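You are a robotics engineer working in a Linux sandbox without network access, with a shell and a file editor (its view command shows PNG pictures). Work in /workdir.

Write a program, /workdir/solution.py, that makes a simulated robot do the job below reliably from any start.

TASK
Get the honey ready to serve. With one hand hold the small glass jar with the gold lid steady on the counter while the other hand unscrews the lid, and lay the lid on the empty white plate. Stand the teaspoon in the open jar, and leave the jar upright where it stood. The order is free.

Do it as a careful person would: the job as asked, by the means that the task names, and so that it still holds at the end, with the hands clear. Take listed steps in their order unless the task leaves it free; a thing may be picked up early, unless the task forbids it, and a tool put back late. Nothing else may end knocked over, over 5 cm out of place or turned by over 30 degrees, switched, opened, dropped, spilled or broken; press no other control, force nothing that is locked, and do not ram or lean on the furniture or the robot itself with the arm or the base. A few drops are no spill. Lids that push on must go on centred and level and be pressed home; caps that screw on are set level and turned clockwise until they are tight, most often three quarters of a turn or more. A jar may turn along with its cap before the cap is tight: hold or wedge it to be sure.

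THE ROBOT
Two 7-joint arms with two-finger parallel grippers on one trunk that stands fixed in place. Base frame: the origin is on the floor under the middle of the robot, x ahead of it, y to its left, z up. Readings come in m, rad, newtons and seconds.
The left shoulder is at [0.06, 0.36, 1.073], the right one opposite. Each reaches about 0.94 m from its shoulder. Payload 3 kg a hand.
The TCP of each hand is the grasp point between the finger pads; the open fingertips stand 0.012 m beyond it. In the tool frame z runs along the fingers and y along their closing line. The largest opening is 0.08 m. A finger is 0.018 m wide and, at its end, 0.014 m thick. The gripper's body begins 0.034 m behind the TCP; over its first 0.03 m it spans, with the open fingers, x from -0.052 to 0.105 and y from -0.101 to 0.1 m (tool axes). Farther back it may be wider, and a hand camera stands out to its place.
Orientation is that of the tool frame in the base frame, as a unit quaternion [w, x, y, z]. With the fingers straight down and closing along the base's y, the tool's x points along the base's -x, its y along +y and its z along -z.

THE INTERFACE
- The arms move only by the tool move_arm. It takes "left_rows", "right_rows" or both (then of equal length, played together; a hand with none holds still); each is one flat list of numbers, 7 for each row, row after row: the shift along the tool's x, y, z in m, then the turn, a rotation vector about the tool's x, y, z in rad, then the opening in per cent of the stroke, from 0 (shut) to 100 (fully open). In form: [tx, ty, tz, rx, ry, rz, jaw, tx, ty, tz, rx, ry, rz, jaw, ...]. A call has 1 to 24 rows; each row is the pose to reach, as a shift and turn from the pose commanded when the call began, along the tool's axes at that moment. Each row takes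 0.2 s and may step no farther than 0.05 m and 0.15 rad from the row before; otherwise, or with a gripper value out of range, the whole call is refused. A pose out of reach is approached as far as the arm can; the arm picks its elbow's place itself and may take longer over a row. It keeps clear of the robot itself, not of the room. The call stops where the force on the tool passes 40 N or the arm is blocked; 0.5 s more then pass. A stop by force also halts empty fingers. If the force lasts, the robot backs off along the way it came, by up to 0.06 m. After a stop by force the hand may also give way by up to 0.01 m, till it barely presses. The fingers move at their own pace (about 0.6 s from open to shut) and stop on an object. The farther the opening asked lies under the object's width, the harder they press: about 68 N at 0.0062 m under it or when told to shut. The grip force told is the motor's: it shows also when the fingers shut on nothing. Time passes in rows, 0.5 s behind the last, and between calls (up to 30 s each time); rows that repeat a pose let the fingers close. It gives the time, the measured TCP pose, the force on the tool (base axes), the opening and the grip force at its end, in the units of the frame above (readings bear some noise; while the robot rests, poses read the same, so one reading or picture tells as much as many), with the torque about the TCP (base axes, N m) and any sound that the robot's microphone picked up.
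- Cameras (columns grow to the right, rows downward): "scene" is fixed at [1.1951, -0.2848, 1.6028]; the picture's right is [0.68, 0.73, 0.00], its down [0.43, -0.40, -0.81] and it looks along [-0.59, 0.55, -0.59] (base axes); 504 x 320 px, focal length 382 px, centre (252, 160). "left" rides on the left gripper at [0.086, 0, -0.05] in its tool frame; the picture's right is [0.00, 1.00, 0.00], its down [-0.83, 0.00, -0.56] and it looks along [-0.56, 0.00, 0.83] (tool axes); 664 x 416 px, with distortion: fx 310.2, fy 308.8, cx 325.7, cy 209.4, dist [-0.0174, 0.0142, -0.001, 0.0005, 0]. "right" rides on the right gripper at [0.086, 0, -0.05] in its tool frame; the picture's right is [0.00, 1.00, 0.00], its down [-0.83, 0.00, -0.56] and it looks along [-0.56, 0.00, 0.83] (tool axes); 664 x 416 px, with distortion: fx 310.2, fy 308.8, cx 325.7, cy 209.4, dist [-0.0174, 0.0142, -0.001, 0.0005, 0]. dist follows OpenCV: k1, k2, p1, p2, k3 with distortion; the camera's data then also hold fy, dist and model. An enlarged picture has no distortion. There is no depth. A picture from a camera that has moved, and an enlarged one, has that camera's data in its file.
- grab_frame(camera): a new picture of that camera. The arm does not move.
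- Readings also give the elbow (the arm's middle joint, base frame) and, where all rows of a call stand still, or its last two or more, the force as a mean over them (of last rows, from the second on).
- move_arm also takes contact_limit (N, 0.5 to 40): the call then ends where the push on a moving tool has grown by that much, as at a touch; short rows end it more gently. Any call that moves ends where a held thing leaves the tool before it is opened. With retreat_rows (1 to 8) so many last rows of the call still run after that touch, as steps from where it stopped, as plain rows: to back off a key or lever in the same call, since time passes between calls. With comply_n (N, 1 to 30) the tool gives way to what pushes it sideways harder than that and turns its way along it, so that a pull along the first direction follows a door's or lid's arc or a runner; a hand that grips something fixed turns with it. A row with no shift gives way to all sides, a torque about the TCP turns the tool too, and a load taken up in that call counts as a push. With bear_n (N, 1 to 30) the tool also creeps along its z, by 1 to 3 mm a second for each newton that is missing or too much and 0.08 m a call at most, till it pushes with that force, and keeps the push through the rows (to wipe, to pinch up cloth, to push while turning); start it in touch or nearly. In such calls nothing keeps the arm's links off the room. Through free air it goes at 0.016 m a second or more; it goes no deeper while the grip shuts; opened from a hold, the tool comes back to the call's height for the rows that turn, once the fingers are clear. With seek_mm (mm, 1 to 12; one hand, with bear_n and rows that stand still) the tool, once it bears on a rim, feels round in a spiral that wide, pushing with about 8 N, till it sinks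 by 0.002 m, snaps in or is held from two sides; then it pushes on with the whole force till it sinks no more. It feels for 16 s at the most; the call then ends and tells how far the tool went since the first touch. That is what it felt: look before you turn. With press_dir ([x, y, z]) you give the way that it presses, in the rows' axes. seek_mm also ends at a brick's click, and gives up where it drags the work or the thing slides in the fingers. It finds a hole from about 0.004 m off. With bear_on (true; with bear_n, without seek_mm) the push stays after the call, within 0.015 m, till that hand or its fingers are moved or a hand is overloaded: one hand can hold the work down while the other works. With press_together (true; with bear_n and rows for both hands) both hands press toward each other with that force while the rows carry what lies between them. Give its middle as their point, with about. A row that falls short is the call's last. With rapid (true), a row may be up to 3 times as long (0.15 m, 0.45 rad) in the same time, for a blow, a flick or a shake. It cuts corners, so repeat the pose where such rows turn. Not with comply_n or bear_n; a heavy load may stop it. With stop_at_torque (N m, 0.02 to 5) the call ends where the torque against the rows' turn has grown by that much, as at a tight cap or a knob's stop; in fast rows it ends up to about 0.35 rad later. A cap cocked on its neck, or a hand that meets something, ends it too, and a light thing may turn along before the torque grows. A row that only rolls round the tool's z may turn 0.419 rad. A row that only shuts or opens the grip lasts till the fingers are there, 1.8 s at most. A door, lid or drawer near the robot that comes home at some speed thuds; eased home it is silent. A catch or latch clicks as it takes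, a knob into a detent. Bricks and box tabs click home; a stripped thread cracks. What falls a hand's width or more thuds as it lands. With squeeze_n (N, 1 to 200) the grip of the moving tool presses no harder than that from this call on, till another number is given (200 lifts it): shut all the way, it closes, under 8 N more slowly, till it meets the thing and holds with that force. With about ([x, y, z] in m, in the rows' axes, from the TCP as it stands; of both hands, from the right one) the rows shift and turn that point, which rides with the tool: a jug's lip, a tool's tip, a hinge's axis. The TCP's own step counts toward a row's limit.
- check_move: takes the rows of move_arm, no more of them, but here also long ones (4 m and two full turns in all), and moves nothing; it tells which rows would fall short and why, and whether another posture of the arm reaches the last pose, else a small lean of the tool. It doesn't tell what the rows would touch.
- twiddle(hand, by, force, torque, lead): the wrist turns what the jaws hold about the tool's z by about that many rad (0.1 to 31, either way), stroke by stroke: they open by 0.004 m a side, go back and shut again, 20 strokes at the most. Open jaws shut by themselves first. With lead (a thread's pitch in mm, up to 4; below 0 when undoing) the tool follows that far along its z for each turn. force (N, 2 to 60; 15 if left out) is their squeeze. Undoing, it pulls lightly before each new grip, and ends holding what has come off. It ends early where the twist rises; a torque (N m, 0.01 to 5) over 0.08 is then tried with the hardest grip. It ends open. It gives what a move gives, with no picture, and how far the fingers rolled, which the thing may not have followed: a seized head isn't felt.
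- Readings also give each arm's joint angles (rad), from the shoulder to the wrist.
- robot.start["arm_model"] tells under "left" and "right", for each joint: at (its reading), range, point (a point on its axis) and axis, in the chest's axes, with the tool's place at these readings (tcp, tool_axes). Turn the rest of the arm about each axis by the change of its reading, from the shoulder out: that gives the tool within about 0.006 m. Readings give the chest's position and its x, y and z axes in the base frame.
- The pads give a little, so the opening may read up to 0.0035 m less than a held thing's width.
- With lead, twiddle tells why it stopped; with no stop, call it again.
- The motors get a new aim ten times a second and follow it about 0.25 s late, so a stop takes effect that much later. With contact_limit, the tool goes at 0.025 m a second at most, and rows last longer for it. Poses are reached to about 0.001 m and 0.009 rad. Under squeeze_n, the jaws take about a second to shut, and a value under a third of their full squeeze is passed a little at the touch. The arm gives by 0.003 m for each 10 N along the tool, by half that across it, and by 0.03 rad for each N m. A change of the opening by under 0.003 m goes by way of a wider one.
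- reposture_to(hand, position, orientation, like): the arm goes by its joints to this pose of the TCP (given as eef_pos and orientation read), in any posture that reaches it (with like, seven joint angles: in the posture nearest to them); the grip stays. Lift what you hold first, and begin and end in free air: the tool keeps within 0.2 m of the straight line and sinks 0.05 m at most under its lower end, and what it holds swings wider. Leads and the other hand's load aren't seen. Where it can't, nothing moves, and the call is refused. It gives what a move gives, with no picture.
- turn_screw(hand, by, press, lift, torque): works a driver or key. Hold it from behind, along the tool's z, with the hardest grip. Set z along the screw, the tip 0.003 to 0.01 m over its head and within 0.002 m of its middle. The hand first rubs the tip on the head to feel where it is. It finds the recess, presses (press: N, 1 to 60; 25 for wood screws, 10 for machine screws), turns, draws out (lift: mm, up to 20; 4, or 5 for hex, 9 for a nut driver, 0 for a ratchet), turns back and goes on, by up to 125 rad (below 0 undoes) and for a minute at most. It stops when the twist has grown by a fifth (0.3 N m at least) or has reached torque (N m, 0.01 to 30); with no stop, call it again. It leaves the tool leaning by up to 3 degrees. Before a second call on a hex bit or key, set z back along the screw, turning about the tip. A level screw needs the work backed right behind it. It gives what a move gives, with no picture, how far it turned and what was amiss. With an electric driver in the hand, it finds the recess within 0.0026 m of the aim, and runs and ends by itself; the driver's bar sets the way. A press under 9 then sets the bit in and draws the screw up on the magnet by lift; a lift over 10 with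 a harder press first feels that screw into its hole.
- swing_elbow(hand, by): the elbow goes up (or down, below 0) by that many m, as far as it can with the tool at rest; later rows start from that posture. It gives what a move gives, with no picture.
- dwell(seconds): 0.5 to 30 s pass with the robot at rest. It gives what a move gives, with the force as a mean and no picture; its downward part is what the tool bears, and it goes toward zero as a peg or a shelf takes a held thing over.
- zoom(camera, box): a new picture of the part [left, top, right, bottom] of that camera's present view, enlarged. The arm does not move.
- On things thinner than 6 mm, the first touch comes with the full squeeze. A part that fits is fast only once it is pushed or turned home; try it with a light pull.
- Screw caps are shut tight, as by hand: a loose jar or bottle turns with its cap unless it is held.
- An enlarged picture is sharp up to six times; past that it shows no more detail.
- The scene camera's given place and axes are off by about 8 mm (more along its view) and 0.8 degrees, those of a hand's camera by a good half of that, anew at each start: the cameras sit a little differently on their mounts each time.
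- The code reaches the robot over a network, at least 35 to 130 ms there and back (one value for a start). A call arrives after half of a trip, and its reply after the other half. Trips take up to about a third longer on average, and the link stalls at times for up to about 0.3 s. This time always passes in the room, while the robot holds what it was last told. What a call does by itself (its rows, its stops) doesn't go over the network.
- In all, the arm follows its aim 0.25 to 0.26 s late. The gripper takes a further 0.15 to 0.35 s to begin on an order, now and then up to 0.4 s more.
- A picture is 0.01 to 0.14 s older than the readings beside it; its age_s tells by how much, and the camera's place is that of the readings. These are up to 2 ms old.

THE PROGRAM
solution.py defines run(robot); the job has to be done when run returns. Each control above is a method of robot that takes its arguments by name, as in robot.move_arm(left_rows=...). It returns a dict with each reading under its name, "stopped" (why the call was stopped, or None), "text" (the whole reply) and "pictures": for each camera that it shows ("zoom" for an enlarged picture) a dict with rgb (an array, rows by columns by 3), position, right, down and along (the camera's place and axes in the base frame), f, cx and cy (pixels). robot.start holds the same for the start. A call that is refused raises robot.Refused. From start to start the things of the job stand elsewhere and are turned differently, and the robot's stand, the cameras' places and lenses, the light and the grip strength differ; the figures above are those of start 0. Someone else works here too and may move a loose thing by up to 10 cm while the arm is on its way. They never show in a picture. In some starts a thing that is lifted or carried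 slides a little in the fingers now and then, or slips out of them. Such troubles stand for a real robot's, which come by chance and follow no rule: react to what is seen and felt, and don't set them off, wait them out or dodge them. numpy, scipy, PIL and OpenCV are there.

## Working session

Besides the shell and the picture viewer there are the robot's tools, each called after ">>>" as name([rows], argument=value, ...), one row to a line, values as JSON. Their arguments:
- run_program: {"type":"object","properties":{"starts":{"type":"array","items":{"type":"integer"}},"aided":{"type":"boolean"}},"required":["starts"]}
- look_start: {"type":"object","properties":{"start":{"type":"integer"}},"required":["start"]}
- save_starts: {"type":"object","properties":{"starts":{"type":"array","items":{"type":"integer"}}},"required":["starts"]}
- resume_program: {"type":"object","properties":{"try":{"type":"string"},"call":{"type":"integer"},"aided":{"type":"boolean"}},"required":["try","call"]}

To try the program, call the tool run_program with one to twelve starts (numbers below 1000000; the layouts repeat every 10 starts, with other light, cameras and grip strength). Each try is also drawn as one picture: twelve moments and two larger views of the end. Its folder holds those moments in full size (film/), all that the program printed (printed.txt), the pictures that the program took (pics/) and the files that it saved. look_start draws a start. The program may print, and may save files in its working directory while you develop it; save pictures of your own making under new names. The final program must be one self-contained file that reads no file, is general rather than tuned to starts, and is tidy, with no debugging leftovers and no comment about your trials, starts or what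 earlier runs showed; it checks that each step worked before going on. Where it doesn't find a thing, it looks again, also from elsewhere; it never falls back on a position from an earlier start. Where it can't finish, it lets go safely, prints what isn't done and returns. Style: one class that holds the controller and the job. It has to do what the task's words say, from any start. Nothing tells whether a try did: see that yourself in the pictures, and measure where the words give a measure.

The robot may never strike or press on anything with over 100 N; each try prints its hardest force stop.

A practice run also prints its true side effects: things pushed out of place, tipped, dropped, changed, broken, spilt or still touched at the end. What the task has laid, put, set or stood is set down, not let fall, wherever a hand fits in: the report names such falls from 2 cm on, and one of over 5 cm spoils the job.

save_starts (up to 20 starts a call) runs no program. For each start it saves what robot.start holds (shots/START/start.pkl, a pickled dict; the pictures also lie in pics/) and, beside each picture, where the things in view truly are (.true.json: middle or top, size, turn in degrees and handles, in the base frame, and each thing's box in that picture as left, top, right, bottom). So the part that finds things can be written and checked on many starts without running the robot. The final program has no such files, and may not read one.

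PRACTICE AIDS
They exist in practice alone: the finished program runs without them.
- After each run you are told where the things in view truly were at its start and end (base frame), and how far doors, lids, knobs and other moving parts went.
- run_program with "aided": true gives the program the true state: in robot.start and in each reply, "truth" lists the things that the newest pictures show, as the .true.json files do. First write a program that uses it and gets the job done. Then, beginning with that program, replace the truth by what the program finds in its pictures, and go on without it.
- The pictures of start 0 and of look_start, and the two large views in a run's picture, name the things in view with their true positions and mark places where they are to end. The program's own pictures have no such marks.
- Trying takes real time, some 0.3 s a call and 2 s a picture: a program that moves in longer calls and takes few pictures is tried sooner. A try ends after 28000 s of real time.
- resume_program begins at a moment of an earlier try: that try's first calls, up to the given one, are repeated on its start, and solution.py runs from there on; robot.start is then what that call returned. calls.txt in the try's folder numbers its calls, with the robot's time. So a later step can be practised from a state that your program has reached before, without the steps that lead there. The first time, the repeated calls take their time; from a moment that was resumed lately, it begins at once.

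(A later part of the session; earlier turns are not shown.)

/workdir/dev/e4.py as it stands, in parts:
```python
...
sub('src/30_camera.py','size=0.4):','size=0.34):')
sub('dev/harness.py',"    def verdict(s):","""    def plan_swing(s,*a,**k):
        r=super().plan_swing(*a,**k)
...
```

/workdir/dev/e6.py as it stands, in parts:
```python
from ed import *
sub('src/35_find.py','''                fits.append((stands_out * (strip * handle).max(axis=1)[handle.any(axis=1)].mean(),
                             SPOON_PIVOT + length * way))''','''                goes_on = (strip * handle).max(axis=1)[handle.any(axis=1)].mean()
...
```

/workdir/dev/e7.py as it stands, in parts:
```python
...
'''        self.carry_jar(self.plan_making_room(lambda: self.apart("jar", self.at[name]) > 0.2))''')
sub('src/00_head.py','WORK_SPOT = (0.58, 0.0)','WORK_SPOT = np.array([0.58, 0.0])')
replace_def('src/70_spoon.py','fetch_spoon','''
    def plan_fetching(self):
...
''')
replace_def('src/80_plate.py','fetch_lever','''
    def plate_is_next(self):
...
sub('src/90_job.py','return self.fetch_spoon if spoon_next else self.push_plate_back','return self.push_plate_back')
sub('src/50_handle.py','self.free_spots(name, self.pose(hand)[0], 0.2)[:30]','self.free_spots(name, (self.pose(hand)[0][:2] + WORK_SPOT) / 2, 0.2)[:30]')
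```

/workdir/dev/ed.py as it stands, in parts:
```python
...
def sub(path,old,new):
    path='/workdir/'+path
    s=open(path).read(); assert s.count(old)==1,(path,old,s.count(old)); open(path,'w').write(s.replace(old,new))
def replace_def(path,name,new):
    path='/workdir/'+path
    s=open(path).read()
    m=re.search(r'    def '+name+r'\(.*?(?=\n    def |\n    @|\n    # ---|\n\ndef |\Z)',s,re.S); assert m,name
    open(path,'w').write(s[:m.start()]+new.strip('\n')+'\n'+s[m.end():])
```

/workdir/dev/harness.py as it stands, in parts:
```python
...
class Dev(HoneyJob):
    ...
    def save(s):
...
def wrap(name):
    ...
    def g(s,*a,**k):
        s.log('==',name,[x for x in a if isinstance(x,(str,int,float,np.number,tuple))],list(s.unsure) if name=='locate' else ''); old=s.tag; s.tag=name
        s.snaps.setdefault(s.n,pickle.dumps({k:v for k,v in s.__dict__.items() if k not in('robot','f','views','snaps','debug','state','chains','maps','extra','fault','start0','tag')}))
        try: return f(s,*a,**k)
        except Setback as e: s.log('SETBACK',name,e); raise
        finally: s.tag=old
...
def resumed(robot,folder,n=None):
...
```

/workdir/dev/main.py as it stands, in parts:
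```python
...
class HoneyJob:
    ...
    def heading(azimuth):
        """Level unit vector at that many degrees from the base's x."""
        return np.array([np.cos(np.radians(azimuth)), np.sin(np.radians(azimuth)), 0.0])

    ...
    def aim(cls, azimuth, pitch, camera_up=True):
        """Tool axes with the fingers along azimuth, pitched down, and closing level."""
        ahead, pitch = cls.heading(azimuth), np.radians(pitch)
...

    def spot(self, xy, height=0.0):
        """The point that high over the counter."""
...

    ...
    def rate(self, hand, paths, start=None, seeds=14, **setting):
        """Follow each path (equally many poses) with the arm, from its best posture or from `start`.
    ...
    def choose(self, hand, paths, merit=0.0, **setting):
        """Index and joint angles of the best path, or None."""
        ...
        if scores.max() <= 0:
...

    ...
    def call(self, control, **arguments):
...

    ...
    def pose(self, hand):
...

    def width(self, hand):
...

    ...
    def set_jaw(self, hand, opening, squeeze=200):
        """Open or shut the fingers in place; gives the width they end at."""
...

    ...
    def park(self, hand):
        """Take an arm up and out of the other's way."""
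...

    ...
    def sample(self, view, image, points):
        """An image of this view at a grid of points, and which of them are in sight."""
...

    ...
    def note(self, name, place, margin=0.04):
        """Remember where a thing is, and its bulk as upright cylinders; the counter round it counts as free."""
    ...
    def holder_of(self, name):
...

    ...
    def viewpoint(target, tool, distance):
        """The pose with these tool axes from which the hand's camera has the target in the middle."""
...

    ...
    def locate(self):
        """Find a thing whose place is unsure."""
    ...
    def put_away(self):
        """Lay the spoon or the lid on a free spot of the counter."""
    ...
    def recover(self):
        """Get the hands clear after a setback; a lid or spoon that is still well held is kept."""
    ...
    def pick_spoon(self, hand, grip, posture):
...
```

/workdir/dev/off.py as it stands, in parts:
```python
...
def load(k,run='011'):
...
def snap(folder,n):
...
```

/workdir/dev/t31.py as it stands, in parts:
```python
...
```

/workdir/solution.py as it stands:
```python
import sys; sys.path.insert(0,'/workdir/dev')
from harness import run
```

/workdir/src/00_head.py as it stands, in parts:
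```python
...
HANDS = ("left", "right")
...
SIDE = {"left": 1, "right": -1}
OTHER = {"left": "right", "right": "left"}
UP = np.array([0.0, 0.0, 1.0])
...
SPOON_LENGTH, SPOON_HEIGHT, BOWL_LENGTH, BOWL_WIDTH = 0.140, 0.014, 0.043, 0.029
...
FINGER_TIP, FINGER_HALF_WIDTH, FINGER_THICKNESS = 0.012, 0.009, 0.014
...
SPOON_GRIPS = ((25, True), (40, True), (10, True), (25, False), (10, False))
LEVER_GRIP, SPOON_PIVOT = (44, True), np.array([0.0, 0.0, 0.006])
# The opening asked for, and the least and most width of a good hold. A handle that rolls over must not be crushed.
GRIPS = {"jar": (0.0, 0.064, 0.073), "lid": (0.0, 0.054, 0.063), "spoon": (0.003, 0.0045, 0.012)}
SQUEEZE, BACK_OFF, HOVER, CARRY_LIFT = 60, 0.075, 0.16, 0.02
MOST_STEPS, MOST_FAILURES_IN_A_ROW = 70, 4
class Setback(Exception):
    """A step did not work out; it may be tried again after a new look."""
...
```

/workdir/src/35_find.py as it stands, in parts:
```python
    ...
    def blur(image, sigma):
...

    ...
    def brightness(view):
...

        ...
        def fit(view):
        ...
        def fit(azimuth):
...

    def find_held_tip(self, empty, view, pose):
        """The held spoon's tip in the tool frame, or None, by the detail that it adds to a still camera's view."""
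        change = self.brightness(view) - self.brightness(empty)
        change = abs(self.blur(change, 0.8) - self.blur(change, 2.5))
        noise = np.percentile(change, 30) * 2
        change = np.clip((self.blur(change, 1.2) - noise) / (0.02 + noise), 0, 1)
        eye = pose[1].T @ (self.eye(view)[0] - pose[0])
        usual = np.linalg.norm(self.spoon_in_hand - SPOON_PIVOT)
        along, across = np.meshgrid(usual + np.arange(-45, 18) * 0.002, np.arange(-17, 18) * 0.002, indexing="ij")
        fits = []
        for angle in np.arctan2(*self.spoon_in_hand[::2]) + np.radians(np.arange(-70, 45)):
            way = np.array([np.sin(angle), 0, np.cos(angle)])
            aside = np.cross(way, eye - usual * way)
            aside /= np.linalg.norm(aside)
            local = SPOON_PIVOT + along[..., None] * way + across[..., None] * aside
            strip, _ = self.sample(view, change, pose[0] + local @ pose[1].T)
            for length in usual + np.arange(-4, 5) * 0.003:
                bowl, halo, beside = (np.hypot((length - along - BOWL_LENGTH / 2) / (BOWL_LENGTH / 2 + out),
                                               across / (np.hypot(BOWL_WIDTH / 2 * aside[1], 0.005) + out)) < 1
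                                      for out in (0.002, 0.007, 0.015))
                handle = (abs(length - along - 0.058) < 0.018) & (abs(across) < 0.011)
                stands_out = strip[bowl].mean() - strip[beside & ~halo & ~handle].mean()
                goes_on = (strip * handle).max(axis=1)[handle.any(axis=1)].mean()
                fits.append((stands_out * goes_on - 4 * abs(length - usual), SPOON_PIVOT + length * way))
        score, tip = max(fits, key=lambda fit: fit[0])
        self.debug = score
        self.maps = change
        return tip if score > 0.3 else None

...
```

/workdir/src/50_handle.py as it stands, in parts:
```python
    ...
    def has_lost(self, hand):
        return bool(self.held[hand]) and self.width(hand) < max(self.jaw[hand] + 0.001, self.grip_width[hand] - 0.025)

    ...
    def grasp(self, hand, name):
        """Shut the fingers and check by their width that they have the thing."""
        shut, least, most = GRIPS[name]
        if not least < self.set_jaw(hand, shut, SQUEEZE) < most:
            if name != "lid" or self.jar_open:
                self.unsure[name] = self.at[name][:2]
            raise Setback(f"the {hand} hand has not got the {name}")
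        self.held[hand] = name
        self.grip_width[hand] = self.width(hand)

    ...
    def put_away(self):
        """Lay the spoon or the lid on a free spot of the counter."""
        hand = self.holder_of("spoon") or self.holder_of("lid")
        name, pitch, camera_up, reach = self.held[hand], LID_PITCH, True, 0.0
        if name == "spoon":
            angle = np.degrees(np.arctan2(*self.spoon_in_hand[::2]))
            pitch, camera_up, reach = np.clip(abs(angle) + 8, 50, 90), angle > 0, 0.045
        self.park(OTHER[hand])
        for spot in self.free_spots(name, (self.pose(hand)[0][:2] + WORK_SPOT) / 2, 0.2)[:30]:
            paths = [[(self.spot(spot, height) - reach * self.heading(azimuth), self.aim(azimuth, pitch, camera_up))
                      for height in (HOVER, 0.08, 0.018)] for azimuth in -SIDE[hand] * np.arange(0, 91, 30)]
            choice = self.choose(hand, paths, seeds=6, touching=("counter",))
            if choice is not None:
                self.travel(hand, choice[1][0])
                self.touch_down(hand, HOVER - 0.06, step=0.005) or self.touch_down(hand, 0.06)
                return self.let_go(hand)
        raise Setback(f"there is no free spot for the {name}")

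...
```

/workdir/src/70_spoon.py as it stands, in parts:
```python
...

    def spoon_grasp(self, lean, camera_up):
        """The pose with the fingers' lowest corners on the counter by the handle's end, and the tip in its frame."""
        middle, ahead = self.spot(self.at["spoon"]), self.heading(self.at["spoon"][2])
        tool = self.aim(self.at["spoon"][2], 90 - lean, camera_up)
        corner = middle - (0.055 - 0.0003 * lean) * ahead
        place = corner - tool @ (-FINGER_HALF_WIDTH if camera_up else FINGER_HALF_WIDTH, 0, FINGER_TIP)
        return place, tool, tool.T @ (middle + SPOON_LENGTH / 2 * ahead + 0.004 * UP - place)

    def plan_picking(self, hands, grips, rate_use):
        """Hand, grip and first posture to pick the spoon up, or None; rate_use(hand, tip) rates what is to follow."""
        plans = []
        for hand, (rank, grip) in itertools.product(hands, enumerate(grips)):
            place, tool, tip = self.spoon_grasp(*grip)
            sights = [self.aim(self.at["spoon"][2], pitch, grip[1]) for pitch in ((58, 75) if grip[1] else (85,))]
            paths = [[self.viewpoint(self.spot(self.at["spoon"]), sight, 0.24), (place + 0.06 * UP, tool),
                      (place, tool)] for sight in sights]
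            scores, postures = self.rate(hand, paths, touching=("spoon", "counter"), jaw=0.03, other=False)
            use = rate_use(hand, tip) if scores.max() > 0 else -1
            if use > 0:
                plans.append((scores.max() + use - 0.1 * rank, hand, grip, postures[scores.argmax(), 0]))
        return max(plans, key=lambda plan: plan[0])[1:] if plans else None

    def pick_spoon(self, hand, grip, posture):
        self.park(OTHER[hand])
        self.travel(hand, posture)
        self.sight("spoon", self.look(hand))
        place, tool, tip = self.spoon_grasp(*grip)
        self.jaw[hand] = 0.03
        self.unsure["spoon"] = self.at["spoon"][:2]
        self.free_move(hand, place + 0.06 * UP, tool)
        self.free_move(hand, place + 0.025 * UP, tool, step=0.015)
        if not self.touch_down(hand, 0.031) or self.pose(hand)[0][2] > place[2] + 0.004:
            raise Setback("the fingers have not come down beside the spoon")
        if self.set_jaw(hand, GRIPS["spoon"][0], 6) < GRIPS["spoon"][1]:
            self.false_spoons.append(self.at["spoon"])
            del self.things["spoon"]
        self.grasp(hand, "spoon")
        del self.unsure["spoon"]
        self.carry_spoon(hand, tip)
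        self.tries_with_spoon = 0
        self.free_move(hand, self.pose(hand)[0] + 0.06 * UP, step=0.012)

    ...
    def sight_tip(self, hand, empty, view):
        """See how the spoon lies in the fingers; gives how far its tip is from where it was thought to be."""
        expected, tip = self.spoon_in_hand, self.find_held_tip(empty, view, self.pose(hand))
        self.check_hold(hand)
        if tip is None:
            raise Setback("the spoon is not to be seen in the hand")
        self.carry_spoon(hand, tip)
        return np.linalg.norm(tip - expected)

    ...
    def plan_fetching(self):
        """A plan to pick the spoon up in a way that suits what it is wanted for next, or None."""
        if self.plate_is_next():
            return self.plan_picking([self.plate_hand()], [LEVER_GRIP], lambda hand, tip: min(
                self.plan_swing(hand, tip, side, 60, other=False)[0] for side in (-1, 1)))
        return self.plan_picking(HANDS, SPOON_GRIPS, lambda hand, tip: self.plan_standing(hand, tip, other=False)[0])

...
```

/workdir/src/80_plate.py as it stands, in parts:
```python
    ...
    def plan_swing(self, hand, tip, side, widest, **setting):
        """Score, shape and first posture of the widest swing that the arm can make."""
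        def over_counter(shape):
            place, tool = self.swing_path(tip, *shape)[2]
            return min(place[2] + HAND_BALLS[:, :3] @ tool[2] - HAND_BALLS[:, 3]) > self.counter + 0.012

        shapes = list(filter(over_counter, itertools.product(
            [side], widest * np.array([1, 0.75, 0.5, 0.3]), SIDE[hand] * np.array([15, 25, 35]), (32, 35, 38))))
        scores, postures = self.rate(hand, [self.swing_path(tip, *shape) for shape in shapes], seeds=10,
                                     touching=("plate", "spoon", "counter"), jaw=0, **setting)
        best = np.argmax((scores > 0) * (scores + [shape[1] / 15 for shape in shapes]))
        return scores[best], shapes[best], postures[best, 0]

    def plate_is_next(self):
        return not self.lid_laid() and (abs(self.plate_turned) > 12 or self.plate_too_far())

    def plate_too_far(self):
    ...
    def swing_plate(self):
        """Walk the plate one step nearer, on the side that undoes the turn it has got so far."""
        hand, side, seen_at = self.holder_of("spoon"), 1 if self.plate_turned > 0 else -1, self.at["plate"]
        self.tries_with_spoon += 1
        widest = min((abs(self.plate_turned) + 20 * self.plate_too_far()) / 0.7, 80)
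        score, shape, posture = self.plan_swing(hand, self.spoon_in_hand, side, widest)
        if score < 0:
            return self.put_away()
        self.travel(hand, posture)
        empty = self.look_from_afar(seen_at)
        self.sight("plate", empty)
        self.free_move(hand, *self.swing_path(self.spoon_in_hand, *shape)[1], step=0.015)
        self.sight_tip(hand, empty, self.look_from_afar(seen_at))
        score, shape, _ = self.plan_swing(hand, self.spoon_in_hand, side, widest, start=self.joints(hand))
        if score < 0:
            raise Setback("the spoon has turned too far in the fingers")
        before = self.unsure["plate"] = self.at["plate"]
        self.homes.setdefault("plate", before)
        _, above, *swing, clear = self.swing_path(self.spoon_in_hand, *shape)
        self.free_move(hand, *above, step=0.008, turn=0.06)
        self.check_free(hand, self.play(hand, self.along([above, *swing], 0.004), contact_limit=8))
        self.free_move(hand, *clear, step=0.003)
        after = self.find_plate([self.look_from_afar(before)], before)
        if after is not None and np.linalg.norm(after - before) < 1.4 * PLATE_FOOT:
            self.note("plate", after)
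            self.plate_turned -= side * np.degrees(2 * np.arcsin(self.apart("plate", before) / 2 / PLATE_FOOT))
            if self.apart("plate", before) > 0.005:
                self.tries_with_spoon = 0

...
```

```bash
cd /workdir; grep "== swing\|== put_away\|== pick_spoon\|plan_swing\|held_tip\|TRUTH side\|SETBACK\|'contact_limit': 8" runs/045_start52/log.txt | cut -c1-150 | head -90
```

```text
[0 0s]    TRUTH side plate [1.112 0.196 0.935] 111.0 0
[59 117s] == pick_spoon ['left', (44, True)] 
[71 144s] == swing_plate [] 
[71 144s]     plan_swing 1.9 [-1. 29. 15. 38.] turned 0
[82 156s]     held_tip expected (40.5, 0.1142) found (42.4, 0.114) true centre (35.4, 0.0455) y -0.0007 score 0.72
[82 156s]     plan_swing 2.18 [-1. 29. 15. 38.] turned 0
[84 161s] move_arm left {'contact_limit': 8} p [0.9575 0.1505 1.004 ] F [0.7, 0.5, 2.7] T [0.08, -0.23, 0.02] w 0.0075 clr [ 0.026 -0.016] 
[84 161s]    TRUTH side plate [1.111 0.197 0.935] 114.0 0
[88 165s] == swing_plate [] 
[88 165s]     plan_swing 2.19 [-1. 29. 15. 38.] turned 0
[97 174s]     held_tip expected (42.4, 0.114) found (51.9, 0.1133) true centre (43.3, 0.0433) y 0.0006 score 0.65
[97 174s]     plan_swing 2.28 [-1. 14. 25. 38.] turned 0
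[99 178s] move_arm left {'contact_limit': 8} p [0.9501 0.1521 1.0058] F [0.9, 1.6, 2.3] T [0.16, -0.31, 0.05] w 0.0072 clr [ 0.029 -0.016] 
[99 178s]    TRUTH side plate [1.11  0.201 0.936] 118.0 1
[103 182s] == put_away [] 
[119 218s] == pick_spoon ['left', (44, True)] 
[131 248s] == swing_plate [] 
[131 248s]     plan_swing 2.44 [ 1. 36. 25. 32.] turned 5
[141 257s]     held_tip expected (40.5, 0.1142) found (44.5, 0.1259) true centre (35.9, 0.046) y 0.0001 score 0.71
[141 257s]     plan_swing 2.74 [ 1. 36. 25. 32.] turned 5
[143 262s] move_arm left {'contact_limit': 8} p [0.9634 0.2389 1.0012] F [1.0, -0.6, 0.4] T [0.0, -0.09, 0.01] w 0.0075 clr [ 0.083 -0.016] 
[147 266s] == swing_plate [] 
[147 266s]     plan_swing 2.72 [ 1. 36. 25. 32.] turned 5
[157 276s]     held_tip expected (44.5, 0.1259) found (47.6, 0.1377) true centre (34.5, 0.046) y 0.0017 score 0.71
[157 276s]     plan_swing 2.83 [ 1. 36. 35. 35.] turned 5
[159 281s] move_arm left {'contact_limit': 8} p [0.9632 0.2206 1.0128] F [0.3, 0.2, 0.3] T [0.0, 0.05, -0.02] w 0.0074 clr [ 0.063 -0.016] 
[163 285s] == put_away [] 
[178 319s] == pick_spoon ['left', (44, True)] 
[190 350s] == swing_plate [] 
[190 350s]     plan_swing 2.38 [ 1. 36. 25. 32.] turned 5
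[200 360s]     held_tip expected (40.5, 0.1142) found (43.5, 0.12) true centre (36.1, 0.0467) y -0.0006 score 0.71
[200 360s]     plan_swing 2.67 [ 1. 36. 25. 32.] turned 5
[202 365s] move_arm left {'contact_limit': 8} p [0.9683 0.2391 0.9979] F [0.6, -1.2, 2.6] T [0.01, -0.18, -0.07] w 0.0073 clr [ 0.074 -0.016] 
[206 369s] == swing_plate [] 
[206 369s]     plan_swing 2.64 [ 1. 36. 25. 32.] turned 5
[216 379s]     held_tip expected (43.5, 0.12) found (43.6, 0.132) true centre (32.5, 0.0469) y 0.0015 score 0.73
[216 379s]     plan_swing 2.83 [ 1. 36. 25. 32.] turned 5
[218 385s] move_arm left {'contact_limit': 8} p [0.9585 0.2373 1.0044] F [0.6, -0.5, 0.2] T [-0.03, -0.03, -0.01] w 0.0072 clr [ 0.07  -0.016] 
[222 389s] == put_away [] 
[238 424s] == pick_spoon ['left', (44, True)] 
[250 459s] == swing_plate [] 
[250 459s]     plan_swing 2.45 [ 1. 36. 25. 32.] turned 5
[260 470s]     held_tip expected (40.5, 0.1142) found (41.5, 0.1141) true centre (36.6, 0.0493) y -0.0011 score 0.69
[260 470s]     plan_swing 2.61 [ 1. 36. 25. 32.] turned 5
[262 475s] move_arm left {'contact_limit': 8} p [0.9728 0.2412 0.9955] F [0.3, -0.9, 2.6] T [0.01, -0.22, -0.05] w 0.007 clr [ 0.062 -0.016] 
[262 475s]    TRUTH side plate [1.107 0.199 0.935] 115.0 0
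[266 479s] == swing_plate [] 
[266 479s]     plan_swing 2.7 [ 1. 31. 25. 32.] turned 1
[275 490s]     held_tip expected (41.5, 0.1141) found (42.3, 0.1141) true centre (33.7, 0.0497) y 0.0023 score 0.63
[275 490s]     plan_swing 2.83 [ 1. 31. 25. 32.] turned 1
[277 496s] move_arm left {'contact_limit': 8} p [0.9666 0.2383 0.9951] F [1.3, -0.3, 1.6] T [0.0, -0.18, -0.04] w 0.0069 clr [ 0.061 -0.016] 
[281 500s] == put_away [] 
[297 535s] == pick_spoon ['left', (44, True)] 
[309 569s] == swing_plate [] 
[309 569s]     plan_swing 2.51 [ 1. 31. 25. 32.] turned 1
[320 582s]     held_tip expected (40.5, 0.1142) found (41.5, 0.1141) true centre (36.2, 0.0489) y -0.0007 score 0.68
[320 582s]     plan_swing 2.68 [ 1. 31. 25. 32.] turned 1
[322 587s] move_arm left {'contact_limit': 8} p [0.9661 0.2367 0.9958] F [0.4, -0.4, 1.8] T [-0.01, -0.23, -0.01] w 0.0073 clr [ 0.07  -0.016] 
[322 587s]    TRUTH side plate [1.104 0.196 0.935] 109.0 0
[326 591s] == swing_plate [] 
[326 591s]     plan_swing 1.84 [-1. 36. 15. 38.] turned -5
[336 601s]     held_tip expected (41.5, 0.1141) found (36.6, 0.1145) true centre (31.3, 0.0499) y 0.002 score 0.69
[336 601s]     plan_swing 1.99 [-1. 18. 15. 38.] turned -5
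[338 606s] move_arm left {'contact_limit': 8} p [0.9451 0.1596 1.0045] F [0.7, 0.8, 3.5] T [0.06, -0.24, 0.03] w 0.0068 clr [ 0.019 -0.016] 
[342 610s] == swing_plate [] 
[342 610s]     plan_swing 1.86 [-1. 27. 15. 38.] turned -5
[350 618s]     held_tip expected (36.6, 0.1145) found (48.3, 0.1166) true centre (37.1, 0.0486) y 0.0022 score 0.62
[350 618s]     plan_swing 2.38 [-1. 36. 15. 38.] turned -5
[352 624s] move_arm left {'contact_limit': 8} p [0.9537 0.1444 1.0046] F [1.3, -0.2, 1.4] T [0.08, -0.17, 0.05] w 0.0075 clr [ 0.031 -0.016] 
[356 627s] == put_away [] 
[372 663s] == pick_spoon ['left', (44, True)] 
[384 696s] == swing_plate [] 
[384 696s]     plan_swing 1.76 [-1. 33. 15. 38.] turned -3
[395 708s]     held_tip expected (40.5, 0.1142) found (42.4, 0.114) true centre (36.0, 0.0474) y -0.0009 score 0.73
[395 708s]     plan_swing 2.07 [-1. 33. 15. 38.] turned -3
[397 714s] move_arm left {'contact_limit': 8} p [0.9483 0.1481 1.0007] F [0.2, -0.7, -0.3] T [-0.03, 0.02, -0.01] w 0.0022 clr [ 0.021 -0.016] ['stopp
[397 714s] SETBACK swing_plate the spoon has slipped out of the left hand
[408 728s] SETBACK fetch_spoon the spoon is out of reach
[408 728s] SETBACK fetch_spoon the spoon is out of reach
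[408 728s] SETBACK fetch_spoon the spoon is out of reach
[408 728s] SETBACK fetch_spoon the spoon is out of reach
```

```bash
cd /workdir; ls runs/039_start2; cat runs/039_start2/solution.py 2>/dev/null | head -80; grep -v "reposture\|TRUTH tea" runs/039_start2/log.txt | cut -c1-170 | head -70
```

```text
calls.txt
extra.pkl
film
film.png
log.txt
pics
printed.txt
snaps.pkl
solution.py
views.pkl
import sys; sys.path.insert(0,'/workdir/dev')
from harness import *
def path(j,tip,side,sweep,off,down):
    away=j.at['plate']-j.chains['left']['points'][1,:2]; az=np.degrees(np.arctan2(*away[::-1]))
    first=15+sweep/4
    out=lambda th:j.heading(az+180-side*th)
    D=j.aim(az+off,down)[:,2]; F=UP-0.25*out(first+sweep/2)
    y=F-(F@D)*D; y/=np.linalg.norm(y); d=tip-[-0.005,0,0.008]; d/=np.linalg.norm(d); up=np.cross([0,1,0],d)
    tool=np.column_stack([D,y,np.cross(D,y)])@np.column_stack([d,[0,1,0],-up]).T
    edge=tip-0.018*d+0.005*up
    C=lambda th,hh:(j.spot(j.at['plate'],hh+0.0145)+0.05*out(first)+0.037*out(th)-tool@edge,tool)
    return [C(first,0.05),C(first,0.022)]+[C(th,0.009) for th in first+np.linspace(0,sweep,5)]+[C(first+sweep,0.05)]
def run(robot):
    j=resumed(robot,'027_start2',67); h='left'; tip=j.spoon_in_hand
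    def st(tag):
        r=j.call('dwell',seconds=0.6); j.call('grab_frame',camera='scene'); c,yaw,tilt=j.T['teaspoon']; p,t=j.pose(h); v=t.T@(c-p)
        print(tag,'F',r[h+'_ft_force'],'spoon',v,'plate',*j.T['side plate'],'dist %.3f'%np.linalg.norm(j.T['side plate'][0][:2]-[0.06,0.36])); j.check_hold(h)
    for k in range(8):
        j.note('plate',j.T['side plate'][0][:2]); side=1 if j.T['side plate'][1]>=111 else -1
        ways=list(itertools.product((25,40,60,80),(15,25,35),(32,35,38)))
        paths=[path(j,tip,side,*w) for w in ways]
        gaps=np.array([((P[2][0]+HAND_BALLS[:,:3]@P[2][1].T)[:,2]-HAND_BALLS[:,3]).min()-j.counter for P in paths])
        ok=np.flatnonzero(gaps>0.012)
        c=j.choose(h,[paths[n] for n in ok],merit=np.array([ways[n][0]/15 for n in ok]),touching=('plate','spoon','counter'),jaw=0.008,seeds=6,start=None if k==0 else j.joints(h))
        P=paths[ok[c[0]]]; print(side,ways[ok[c[0]]],gaps[ok[c[0]]].round(3))
        if k==0: j.travel(h,c[1][0])
        j.move(h,*P[0],step=0.015); j.move(h,*P[1],step=0.008)
        j.move(h,*P[2],step=0.002,contact_limit=7); st('  press')
        j.play(h,[q for a,b in zip(P[2:6],P[3:7]) for q in j.between(a,b,0.004)],contact_limit=7); st('  swing')
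        j.shift(h,0.012*UP,step=0.002); j.move(h,*P[7],step=0.008); st('  up')
        if np.linalg.norm(j.T['side plate'][0][:2]-[0.06,0.36])<0.925: break
    j.save()
[0 0s]    TRUTH honey jar [0.844 0.137 0.973] -74.0 0
[0 0s]    TRUTH side plate [1.112 0.196 0.935] 111.0 0
[71 145s] move_arm left {} p [0.9659 0.2138 1.0406] F [-0.1, -0.4, -0.5] T [0.03, -0.04, -0.03] w 0.0069 clr [0.118 0.027] 
[72 146s] move_arm left {} p [0.9661 0.212  1.0127] F [-0.1, -0.7, -0.5] T [0.0, -0.01, 0.02] w 0.0069 clr [ 0.091 -0.001] 
[73 148s] move_arm left {'contact_limit': 7} p [0.9648 0.2131 1.0017] F [-0.5, -1.2, 2.9] T [0.05, -0.25, -0.07] w 0.0069 clr [ 0.079 -0.013] 
[76 152s] move_arm left {'contact_limit': 7} p [0.9858 0.2271 0.9987] F [-0.9, -0.4, 3.5] T [0.06, -0.24, -0.02] w 0.0063 clr [ 0.071 -0.016] 
[76 152s]    TRUTH side plate [1.104 0.19  0.935] 99.0 0
[79 155s] move_arm left {} p [0.9856 0.227  1.0094] F [-0.1, 0.4, 1.0] T [0.01, 0.01, -0.05] w 0.0067 clr [ 0.079 -0.006] 
[80 157s] move_arm left {} p [0.9863 0.2278 1.0406] F [-0.7, 0.6, -0.7] T [0.0, 0.02, 0.02] w 0.0067 clr [0.091 0.026] 
[83 160s] move_arm left {} p [0.9445 0.164  1.047 ] F [-0.6, -0.3, 0.2] T [-0.04, 0.01, -0.02] w 0.0067 clr [0.122 0.027] 
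[84 162s] move_arm left {} p [0.9449 0.162  1.0198] F [-0.6, 0.6, -0.8] T [-0.01, 0.0, -0.01] w 0.0067 clr [ 0.097 -0.002] 
[85 164s] move_arm left {'contact_limit': 7} p [0.9442 0.1624 1.0077] F [0.2, -0.1, 3.5] T [-0.01, -0.29, -0.01] w 0.0067 clr [ 0.085 -0.012] 
[88 168s] move_arm left {'contact_limit': 7} p [0.9595 0.143  1.0055] F [0.9, 1.4, 3.8] T [0.07, -0.19, 0.09] w 0.0067 clr [ 0.078 -0.015] 
[88 168s]    TRUTH side plate [1.101 0.193 0.935] 104.0 0
[91 172s] move_arm left {} p [0.9594 0.1427 1.0167] F [-0.6, 0.1, -0.1] T [0.01, -0.01, -0.02] w 0.0067 clr [ 0.087 -0.005] 
[92 173s] move_arm left {} p [0.9583 0.1423 1.0465] F [-0.3, -0.7, -0.4] T [0.04, 0.04, -0.02] w 0.0067 clr [0.109 0.026] 
[95 176s] move_arm left {} p [0.9413 0.1651 1.0488] F [-0.8, 0.0, -2.1] T [-0.01, -0.03, 0.01] w 0.0067 clr [0.125 0.028] 
[96 177s] move_arm left {} p [0.9417 0.1651 1.0198] F [0.6, -0.8, -0.8] T [-0.03, -0.02, -0.01] w 0.0067 clr [ 0.1   -0.002] 
[97 180s] move_arm left {'contact_limit': 7} p [0.9421 0.1662 1.0076] F [0.9, 0.7, 4.2] T [-0.02, -0.31, -0.02] w 0.0067 clr [ 0.089 -0.011] 
[100 183s] move_arm left {'contact_limit': 7} p [0.9557 0.1454 1.0062] F [0.9, 2.0, 3.0] T [0.1, -0.24, 0.11] w 0.0067 clr [ 0.081 -0.016] 
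[100 183s]    TRUTH side plate [1.09  0.207 0.935] 127.0 0
[103 186s] move_arm left {} p [0.9558 0.1441 1.0164] F [0.4, 0.7, 0.6] T [0.01, 0.0, 0.01] w 0.0067 clr [ 0.091 -0.005] 
[104 188s] move_arm left {} p [0.9565 0.1466 1.0477] F [0.1, -0.1, -0.1] T [-0.02, 0.02, -0.01] w 0.0067 clr [0.112 0.025] 
[107 192s] move_arm left {} p [0.9462 0.2281 1.0407] F [-1.2, -0.7, 0.7] T [-0.02, 0.0, -0.05] w 0.0067 clr [0.122 0.026] 
[108 193s] move_arm left {} p [0.9491 0.2281 1.012 ] F [-0.1, -0.5, -0.8] T [0.0, 0.01, 0.01] w 0.0067 clr [ 0.095 -0.003] 
[109 195s] move_arm left {'contact_limit': 7} p [0.9487 0.2285 1.0023] F [0.5, -1.5, 2.6] T [0.06, -0.23, -0.06] w 0.0067 clr [ 0.085 -0.012] 
[112 200s] move_arm left {'contact_limit': 7} p [0.9809 0.2426 0.9988] F [-1.5, -1.2, 2.5] T [0.09, -0.18, -0.04] w 0.0067 clr [ 0.079 -0.016] 
[112 200s]    TRUTH side plate [1.075 0.201 0.935] 106.0 0
[115 203s] move_arm left {} p [0.9822 0.2424 1.0094] F [-0.4, -0.4, -0.1] T [0.03, 0.01, -0.03] w 0.0067 clr [ 0.088 -0.007] 
[116 205s] move_arm left {} p [0.9823 0.242  1.0395] F [1.0, 0.2, 0.0] T [-0.03, 0.02, 0.0] w 0.0067 clr [0.105 0.024] 
[119 208s] move_arm left {} p [0.9209 0.1599 1.0473] F [-0.4, 0.2, -0.7] T [-0.04, 0.04, -0.05] w 0.0067 clr [0.121 0.027] 
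[120 210s] move_arm left {} p [0.9203 0.1573 1.0199] F [0.4, 0.2, -0.5] T [-0.03, 0.0, 0.01] w 0.0067 clr [ 0.093 -0.   ] 
[121 212s] move_arm left {'contact_limit': 7} p [0.9224 0.1594 1.0087] F [1.0, 0.7, 2.9] T [-0.01, -0.27, 0.0] w 0.0067 clr [ 0.081 -0.011] 
[124 217s] move_arm left {'contact_limit': 7} p [0.9626 0.1392 1.0038] F [0.0, 1.3, 3.0] T [0.13, -0.17, 0.09] w 0.0067 clr [ 0.07  -0.016] 
[124 217s]    TRUTH side plate [1.06  0.214 0.935] 132.0 0
[127 220s] move_arm left {} p [0.9628 0.1391 1.0153] F [-0.3, 0.2, -0.7] T [0.0, 0.01, 0.0] w 0.0066 clr [ 0.08  -0.006] 
[128 222s] move_arm left {} p [0.9634 0.1396 1.0473] F [0.6, -0.5, -0.3] T [0.01, -0.03, -0.01] w 0.0066 clr [0.097 0.027] 
[131 226s] move_arm left {} p [0.9239 0.2417 1.04  ] F [0.9, 0.3, -0.7] T [-0.04, -0.01, -0.01] w 0.0066 clr [0.126 0.026] 
[132 228s] move_arm left {} p [0.9222 0.2403 1.0122] F [0.5, -0.8, 0.1] T [-0.02, 0.01, 0.0] w 0.0066 clr [ 0.101 -0.002] 
[133 230s] move_arm left {'contact_limit': 7} p [0.9243 0.2413 1.0019] F [0.5, -2.0, 2.6] T [0.06, -0.21, -0.12] w 0.0066 clr [ 0.09  -0.012] 
[136 235s] move_arm left {'contact_limit': 7} p [0.969  0.2457 0.9979] F [1.1, -1.3, 1.9] T [0.07, -0.21, -0.06] w 0.0067 clr [ 0.082 -0.016] 
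[136 235s]    TRUTH side plate [1.031 0.21  0.935] 95.0 0
[139 239s] move_arm left {} p [0.9688 0.2463 1.0096] F [0.8, -0.1, 0.3] T [-0.02, 0.03, 0.01] w 0.0066 clr [ 0.094 -0.007] 
[140 240s] move_arm left {} p [0.9711 0.2467 1.0402] F [-0.1, -0.1, 0.1] T [0.01, 0.04, 0.0] w 0.0066 clr [0.12  0.025] 
[143 244s] move_arm left {} p [0.8759 0.1668 1.0473] F [-0.7, 0.4, 0.2] T [-0.01, 0.03, -0.03] w 0.0066 clr [0.122 0.027] 
[144 246s] move_arm left {} p [0.8767 0.1686 1.0189] F [0.3, 1.0, -0.4] T [-0.02, -0.01, -0.03] w 0.0066 clr [ 0.092 -0.001] 
[145 248s] move_arm left {'contact_limit': 7} p [0.8773 0.1672 1.0083] F [0.3, 0.1, 4.6] T [0.02, -0.26, 0.03] w 0.0066 clr [ 0.081 -0.011] 
[148 253s] move_arm left {'contact_limit': 7} p [0.9204 0.1477 1.0034] F [0.3, 0.0, 1.0] T [0.02, -0.04, 0.03] w 0.0067 clr [ 0.077 -0.016] 
[148 253s]    TRUTH side plate [1.018 0.222 0.935] 118.0 0
[151 257s] move_arm left {} p [0.9204 0.1473 1.0155] F [-0.2, 0.4, -0.8] T [-0.01, 0.02, -0.03] w 0.0066 clr [ 0.089 -0.006] 
[152 258s] move_arm left {} p [0.9203 0.1485 1.0465] F [-0.4, 0.0, -0.1] T [0.01, 0.01, -0.01] w 0.0066 clr [0.119 0.026] 
[155 262s] move_arm left {} p [0.8792 0.2477 1.0408] F [0.0, 0.0, -0.8] T [-0.05, 0.01, -0.01] w 0.0066 clr [0.133 0.024] 
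[156 264s] move_arm left {} p [0.8815 0.2492 1.0125] F [0.3, -0.2, -0.4] T [0.02, 0.01, 0.01] w 0.0066 clr [ 0.108 -0.003] 
[157 266s] move_arm left {'contact_limit': 7} p [0.8818 0.2487 1.0019] F [0.1, -0.6, 3.6] T [0.06, -0.26, -0.03] w 0.0066 clr [ 0.096 -0.013] 
[160 271s] move_arm left {'contact_limit': 7} p [0.9266 0.2546 0.9975] F [-1.4, 0.1, 4.6] T [0.11, -0.27, -0.02] w 0.0066 clr [ 0.09  -0.016] 
[160 271s]    TRUTH side plate [0.991 0.218 0.935] 83.0 0
[163 274s] move_arm left {} p [0.9277 0.2543 1.009 ] F [-0.6, -0.2, 0.6] T [0.0, 0.02, -0.03] w 0.0066 clr [ 0.102 -0.007] 
[164 276s] move_arm left {} p [0.9288 0.2549 1.0407] F [0.2, -0.2, 0.6] T [-0.01, 0.03, -0.02] w 0.0066 clr [0.128 0.025] 
```

```bash
cd /workdir/dev; grep "^\[397" ../runs/045_start52/log.txt | cut -c1-300; cat > e8.py <<'E'
from ed import *
replace_def('src/35_find.py','find_held_tip','''
    def find_held_tip(self, empty, view, pose):
        """The held spoon's tip in the tool frame, or None, by the detail that it adds to a still camera's view."""
        change = self.brightness(view) - self.brightness(empty)
        change = abs(self.blur(change, 0.8) - self.blur(change, 2.5))
        noise = np.percentile(change, 30) * 2
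        change = np.clip((self.blur(change, 1.2) - noise) / (0.02 + noise), 0, 1)
        eye = pose[1].T @ (self.eye(view)[0] - pose[0])
        length = np.linalg.norm(self.spoon_in_hand - SPOON_PIVOT)
        back, across = np.meshgrid(np.arange(0, 0.077, 0.002), np.arange(-17, 18) * 0.002, indexing="ij")
        handle, fits = (back > BOWL_LENGTH) & (abs(across) < 0.011), []
        for angle in np.arctan2(*self.spoon_in_hand[::2]) + np.radians(np.arange(-70, 45)):
            way = np.array([np.sin(angle), 0, np.cos(angle)])
            aside = np.cross(way, eye - length * way)
            aside /= np.linalg.norm(aside)
            local = SPOON_PIVOT + (length - back)[..., None] * way + across[..., None] * aside
            strip, _ = self.sample(view, change, pose[0] + local @ pose[1].T)
            bowl, halo, beside = (np.hypot((back - BOWL_LENGTH / 2) / (BOWL_LENGTH / 2 + out),
                                           across / (np.hypot(BOWL_WIDTH / 2 * aside[1], 0.005) + out)) < 1
                                  for out in (0.002, 0.007, 0.015))
            stands_out = strip[bowl].mean() - strip[beside & ~halo & ~handle].mean()
            goes_on = (strip * handle).max(axis=1)[handle.any(axis=1)].mean()
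            fits.append((stands_out * goes_on, SPOON_PIVOT + length * way))
        score, tip = max(fits, key=lambda fit: fit[0])
        self.debug = score
        self.maps = change
        return tip if score > 0.3 else None
''')
sub('src/50_handle.py','max(self.jaw[hand] + 0.001, self.grip_width[hand] - 0.025)','max(0.002, self.grip_width[hand] - 0.025)')
sub('src/50_handle.py','''        shut, least, most = GRIPS[name]
        if not least < self.set_jaw(hand, shut, SQUEEZE) < most:''','''        least, most = GRIP_WIDTHS[name]
        if not least < self.set_jaw(hand, 0, SQUEEZE) < most:''')
sub('src/00_head.py','''# The opening asked for, and the least and most width of a good hold. A handle that rolls over must not be crushed.
GRIPS = {"jar": (0.0, 0.064, 0.073), "lid": (0.0, 0.054, 0.063), "spoon": (0.003, 0.0045, 0.012)}
''','''# The fingers come along the handle if they can, else aslant, and at last from the bowl's side.
SKEWS = ((0,), (25, -25), (50, -50), (180, 150, -150, 130, -130))
GRIP_WIDTHS = {"jar": (0.064, 0.073), "lid": (0.054, 0.063), "spoon": (0.003, 0.012)}
''')
replace_def('src/70_spoon.py','spoon_grasp','''
    def spoon_grasp(self, lean, camera_up, skew):
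        """Pose with the fingers' lowest corners on the counter by the handle's end, the tip in its frame, opening.

        Fingers that come askew turn the spoon into line as they shut.
        """
        azimuth, aslant = self.at["spoon"][2], abs(np.sin(np.radians(skew)))
        back = 0.055 - 0.0003 * lean - 0.01 * aslant
        tool = self.aim(azimuth + skew, 90 - lean, camera_up)
        corner = np.array([-FINGER_HALF_WIDTH if camera_up else FINGER_HALF_WIDTH, 0, FINGER_TIP])
        to_tip = (back + SPOON_LENGTH / 2) * self.heading(azimuth + (skew + 90) % 180 - 90) + 0.004 * UP
        place = self.spot(self.at["spoon"]) - back * self.heading(azimuth) - tool @ corner
        return place, tool, corner + tool.T @ to_tip, 0.03 + 0.04 * aslant
''')
replace_def('src/70_spoon.py','plan_picking','''
    def plan_picking(self, hands, grips, rate_use):
        """Hand, grip and first posture to pick the spoon up, or None; rate_use(hand, tip) rates what is to follow."""
        for skews in SKEWS:
            plans = []
            for hand, (rank, (lean, camera_up)), skew in itertools.product(hands, enumerate(grips), skews):
                place, tool, tip, opening = self.spoon_grasp(lean, camera_up, skew)
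                sights = [self.aim(self.at["spoon"][2] + skew, pitch, camera_up)
                          for pitch in ((58, 75, 40) if camera_up else (85,))]
                paths = [[self.viewpoint(self.spot(self.at["spoon"]), sight, 0.24), (place + 0.06 * UP, tool),
                          (place, tool)] for sight in sights]
                scores, postures = self.rate(hand, paths, touching=("spoon", "counter"), jaw=opening, other=False)
                use = rate_use(hand, tip) if scores.max() > 0 else -1
                if use > 0:
                    plans.append((scores.max() + use - 0.1 * rank, hand, (lean, camera_up, skew),
                                  postures[scores.argmax(), 0]))
            if plans:
                return max(plans, key=lambda plan: plan[0])[1:]
        return None
''')
sub('src/70_spoon.py','''        place, tool, tip = self.spoon_grasp(*grip)
        self.jaw[hand] = 0.03
''','''        place, tool, tip, self.jaw[hand] = self.spoon_grasp(*grip)
''')
sub('src/70_spoon.py','''        if self.set_jaw(hand, GRIPS["spoon"][0], 6) < GRIPS["spoon"][1]:
            self.false_spoons.append(self.at["spoon"])
            del self.things["spoon"]
''','''        # The fingers first feel for the handle without shutting, so that they don't crush it if it rolls over.
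        if self.set_jaw(hand, 0.0035, squeeze=6) < 0.005:
            self.false_spoons.append(self.at["spoon"])
            del self.things["spoon"]
            raise Setback("the fingers have not found the spoon's handle")
''')
sub('src/50_handle.py','np.clip(abs(angle) + 8, 50, 90), angle > 0, 0.045','np.clip(abs(angle) + 8, 50, 130), angle > 0, 0.045')
sub('src/50_handle.py','''                      for height in (HOVER, 0.08, 0.018)] for azimuth in -SIDE[hand] * np.arange(0, 91, 30)]
            choice = self.choose(hand, paths, seeds=6, touching=("counter",))''','''                      for height in (HOVER, 0.08, 0.018)] for azimuth in azimuths]
            choice = self.choose(hand, paths, merit=np.cos(np.radians(azimuths + 20 * SIDE[hand])), seeds=6,
                                 touching=("counter",))''')
sub('src/50_handle.py','''        self.park(OTHER[hand])
        for spot in''','''        self.park(OTHER[hand])
        azimuths = np.arange(-150, 181, 30)
        for spot in''')
sub('src/80_plate.py','widest = min((abs(self.plate_turned) + 20 * self.plate_too_far()) / 0.7, 80)','widest = 80 if self.plate_too_far() else min(15 + 1.6 * abs(self.plate_turned), 80)')
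sub('src/80_plate.py','widest * np.array([1, 0.75, 0.5, 0.3])','widest * np.array([1, 0.8, 0.6, 0.45])')
sub('src/70_spoon.py','side, 60, other=False','side, 80, other=False')
sub('src/80_plate.py','abs(self.plate_turned) > 12','abs(self.plate_turned) > 15')
sub('dev/harness.py',"isinstance(x,(str,int,float,np.number,tuple))]","isinstance(x,(str,int,float,np.number,tuple)) and name!='carry_jar']")
E
python3 e8.py; sh build.sh; python3 t31.py $(ls ../runs | grep "^04[245]") | cut -c1-24,42-; cat > t33.py <<'E'
# which spoon poses can be picked, and how
from off import *
j,vs=snap('044_start37',int([k for k in pickle.load(open('/workdir/runs/044_start37/snaps.pkl','rb'))][-8]))
print(j.at,j.held,j.jar_open,j.front)
j.held=dict.fromkeys(HANDS); j.load={h:np.zeros((0,4)) for h in HANDS}; j.spoon_stands=False; j.note('jar',j.at['jar'])
for xy in ((0.8,-0.1),(0.87,0),(0.92,-0.1)):
    out=[]
    for az in range(-150,181,30):
        j.note('spoon',np.array([*xy,az])); t=time.time()
        p=j.plan_picking(HANDS,SPOON_GRIPS,lambda hand,tip:1)
        out.append('%d:%s'%(az,p and '%s%d%s/%d'%(p[0][0],p[1][0],'TF'[not p[1][1]],p[1][2])))
    print(xy,' '.join(out),'%.0fs'%(time.time()-t))
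E
python3 t33.py
```

```text
[397 714s] move_arm left {'contact_limit': 8} p [0.9483 0.1481 1.0007] F [0.2, -0.7, -0.3] T [-0.03, 0.02, -0.01] w 0.0022 clr [ 0.021 -0.016] ['stopped in row 14 (left hand): the held thing left the tool; the comma']
[397 714s]    TRUTH teaspoon [1.063 0.102 0.943] 50.0 8
[397 714s] SETBACK swing_plate the spoon has slipped out of the left hand
[397 714s] == recover [] 
042_start22 81 scene expld None 0.12 | new   43.4 0.114 0.76 | true centre   36.2 0.046 0.1s
042_start22 90 scene expld None 0.12 | new   43.4 0.114 0.74 | true centre   36.3 0.047 0.1s
042_start22 123 scene exold None 0.21 | new   47.2 0.114 0.74 | true centre   33.6 0.041 0.2s
042_start22 134 scene exold None 0.21 | new   48.2 0.114 0.77 | true centre   32.2 0.038 0.2s
044_start31 190 left expld   80.4 0.115 0.49 | new   77.4 0.115 0.79 | true centre   71.4 0.048 0.2s
044_start34 135 left expld   69.5 0.116 0.89 | new   68.5 0.116 0.88 | true centre   62.0 0.055 0.2s
044_start35 118 right exold   62.0 0.115 0.97 | new   61.0 0.115 0.94 | true centre   56.1 0.050 0.2s
044_start36 127 left expld   81.4 0.115 0.96 | new   78.4 0.115 0.98 | true centre   72.1 0.048 0.2s
044_start37 116 right exold   76.4 0.115 0.89 | new   79.4 0.115 0.96 | true centre   71.9 0.048 0.2s
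044_start38 117 left expld   65.9 0.114 0.63 | new   62.0 0.115 0.89 | true centre   55.1 0.046 0.2s
044_start39 159 right exold   64.9 0.114 0.78 | new   62.0 0.115 0.96 | true centre   55.3 0.045 0.2s
044_start40 120 right exold   63.9 0.115 0.96 | new   62.0 0.115 0.96 | true centre   55.9 0.047 0.2s
045_start52 82 scene expld   78.5 0.111 0.59 | new   45.3 0.114 0.68 | true centre   35.4 0.045 0.1s
045_start52 97 scene expld None 0.22 | new   53.9 0.113 0.65 | true centre   43.3 0.043 0.1s
045_start52 141 scene exold   44.3 0.114 0.94 | new   43.4 0.114 0.71 | true centre   35.9 0.046 0.1s
045_start52 157 scene exold   46.5 0.126 0.95 | new   46.5 0.126 0.72 | true centre   34.5 0.046 0.1s
045_start52 200 scene exold   43.4 0.114 0.94 | new   43.4 0.114 0.69 | true centre   36.1 0.047 0.1s
045_start52 216 scene exold   43.4 0.120 0.93 | new   43.4 0.120 0.77 | true centre   32.5 0.047 0.2s
045_start52 260 scene exold   43.4 0.114 0.93 | new   42.4 0.114 0.67 | true centre   36.6 0.049 0.2s
045_start52 275 scene exold   42.3 0.114 0.94 | new   43.3 0.114 0.77 | true centre   33.7 0.050 0.1s
045_start52 320 scene exold   43.4 0.114 0.94 | new   42.4 0.114 0.69 | true centre   36.2 0.049 0.2s
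045_start52 336 scene exold   82.3 0.110 0.47 | new   39.5 0.114 0.70 | true centre   31.3 0.050 0.2s
045_start52 350 scene exold   51.1 0.113 0.33 | new   48.2 0.114 0.71 | true centre   37.1 0.049 0.2s
045_start52 395 scene exold   79.4 0.111 0.86 | new   43.4 0.114 0.69 | true centre   36.0 0.047 0.2s
{'jar': array([0.6149, 0.0003]), 'plate': array([0.788, 0.384]), 'spoon': array([  0.8  ,  -0.022, 340.   ]), 'lid': array([0.7886, 0.3844])} {'left': 'spoon', 'right': None} True 0.48
(0.8, -0.1) -150:r25T/180 -120:l40T/50 -90:l40T/0 -60:r10T/0 -30:r10T/0 0:r25T/0 30:r25T/0 60:r25T/0 90:r25T/0 120:r25T/-25 150:r40T/-50 180:r25T/-150 7s
(0.87, 0) -150:None -120:None -90:l40T/25 -60:l40T/0 -30:l25T/0 0:l25T/-25 30:r25T/0 60:r40T/0 90:r40T/-25 120:None 150:None 180:None 7s
(0.92, -0.1) -150:None -120:None -90:r40T/130 -60:None -30:r25T/25 0:r25T/0 30:r25T/0 60:r40T/0 90:r40T/-50 120:r40T/-130 150:None 180:None 6s
```

```bash
cd /workdir; grep -n "== fetch_spoon" runs/044_start37/log.txt runs/044_start36/log.txt; cat > solution.py <<'E'
import sys; sys.path.insert(0,'/workdir/dev')
from harness import *
import main
def run(robot):
    j=resumed(robot,'044_start37',N)
    for skew in (50,-50,25,180,-130,130,-25,150,50,-50):
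        try:
            main.SKEWS=((skew,),)
            plan=j.plan_picking(HANDS,SPOON_GRIPS,lambda hand,tip:1)
            if plan is None: print(skew,'no plan',j.at['spoon']); continue
            j.pick_spoon(*plan); h=plan[0]; j.call('grab_frame',camera=h); j.call('grab_frame',camera='scene')
            p,t=j.pose(h); c,yaw,tilt=j.T['teaspoon']; tip=j.spoon_in_hand
            print(plan[:2],'w',j.width(h),'centre',t.T@(c-p),'expected',tip-0.07*(tip-SPOON_PIVOT)/np.linalg.norm(tip-SPOON_PIVOT),'tilt',tilt)
            j.put_away(); j.locate(); print('   laid',j.T['teaspoon'])
        except Setback as e:
            print(skew,'setback',e); j.recover()
            if j.holder_of('spoon'): j.put_away()
            while j.unsure: j.locate()
    j.save()
E
N=$(grep -m1 "== fetch_spoon" runs/044_start37/log.txt | sed 's/^\[\([0-9]*\).*/\1/'); sed -i "s/,N)/,$N)/" solution.py; echo $N
```

```text
runs/044_start37/log.txt:93:[94 185s] == fetch_spoon [] 
runs/044_start36/log.txt:105:[104 207s] == fetch_spoon [] 
94
```

>>> resume_program(try="044_start37", call=94, aided=true)

```text
start 37: the program ran to its end; ended at 500 s after 137 calls; force stops 0; side effects: none; picture: runs/046_start37/film.png
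truly, at the start (base frame, m): honey jar middle [0.615, 0.0, 0.973], turned 155.0 degrees; side plate middle [0.786, 0.384, 0.935], turned -151.0 degrees; teaspoon middle [0.801, -0.024, 0.932], turned -19.0 degrees; honey jar top [0.615, 0.0, 0.929], turned 155.0 degrees; lid middle [0.615, 0.0, 1.017], turned 155.0 degrees
truly, at the end (base frame, m): honey jar middle [0.616, 0.001, 0.973], turned 155.0 degrees; side plate middle [0.786, 0.384, 0.935], turned -151.0 degrees; teaspoon middle [0.732, -0.21, 0.932], turned -20.0 degrees; honey jar top [0.616, 0.001, 0.929], turned 155.0 degrees
truly, parts that move: middle unit top drawer slides from 0 (shut) to 480 (open) mm: 0 at the start, 0 to 0 on the way, 0 at the end
50 setback the fingers have not found the spoon's handle
('right', (10, True, -50)) w 0.0077 centre [ 0.0442 -0.      0.0144] expected [0.0358 0.     0.0135] tilt 3
   laid (array([ 0.799, -0.121,  0.932]), 0.0, 5)
('right', (25, True, 25)) w 0.0065 centre [ 0.0366 -0.0016  0.0262] expected [0.0334 0.     0.0236] tilt 17
   laid (array([ 0.799, -0.156,  0.932]), 2.0, 13)
180 no plan [ 0.7949 -0.156   4.    ]
-130 no plan [ 0.7949 -0.156   4.    ]
130 no plan [ 0.7949 -0.156   4.    ]
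('right', (25, True, -25)) w 0.0074 centre [0.0381 0.0005 0.0272] expected [ 0.0334 -0.      0.0236] tilt 1
   laid (array([ 0.72 , -0.2  ,  0.932]), -1.0, 0)
150 setback the fingers have not found the spoon's handle
50 setback the fingers have not found the spoon's handle
-50 setback the fingers have not found the spoon's handle
```

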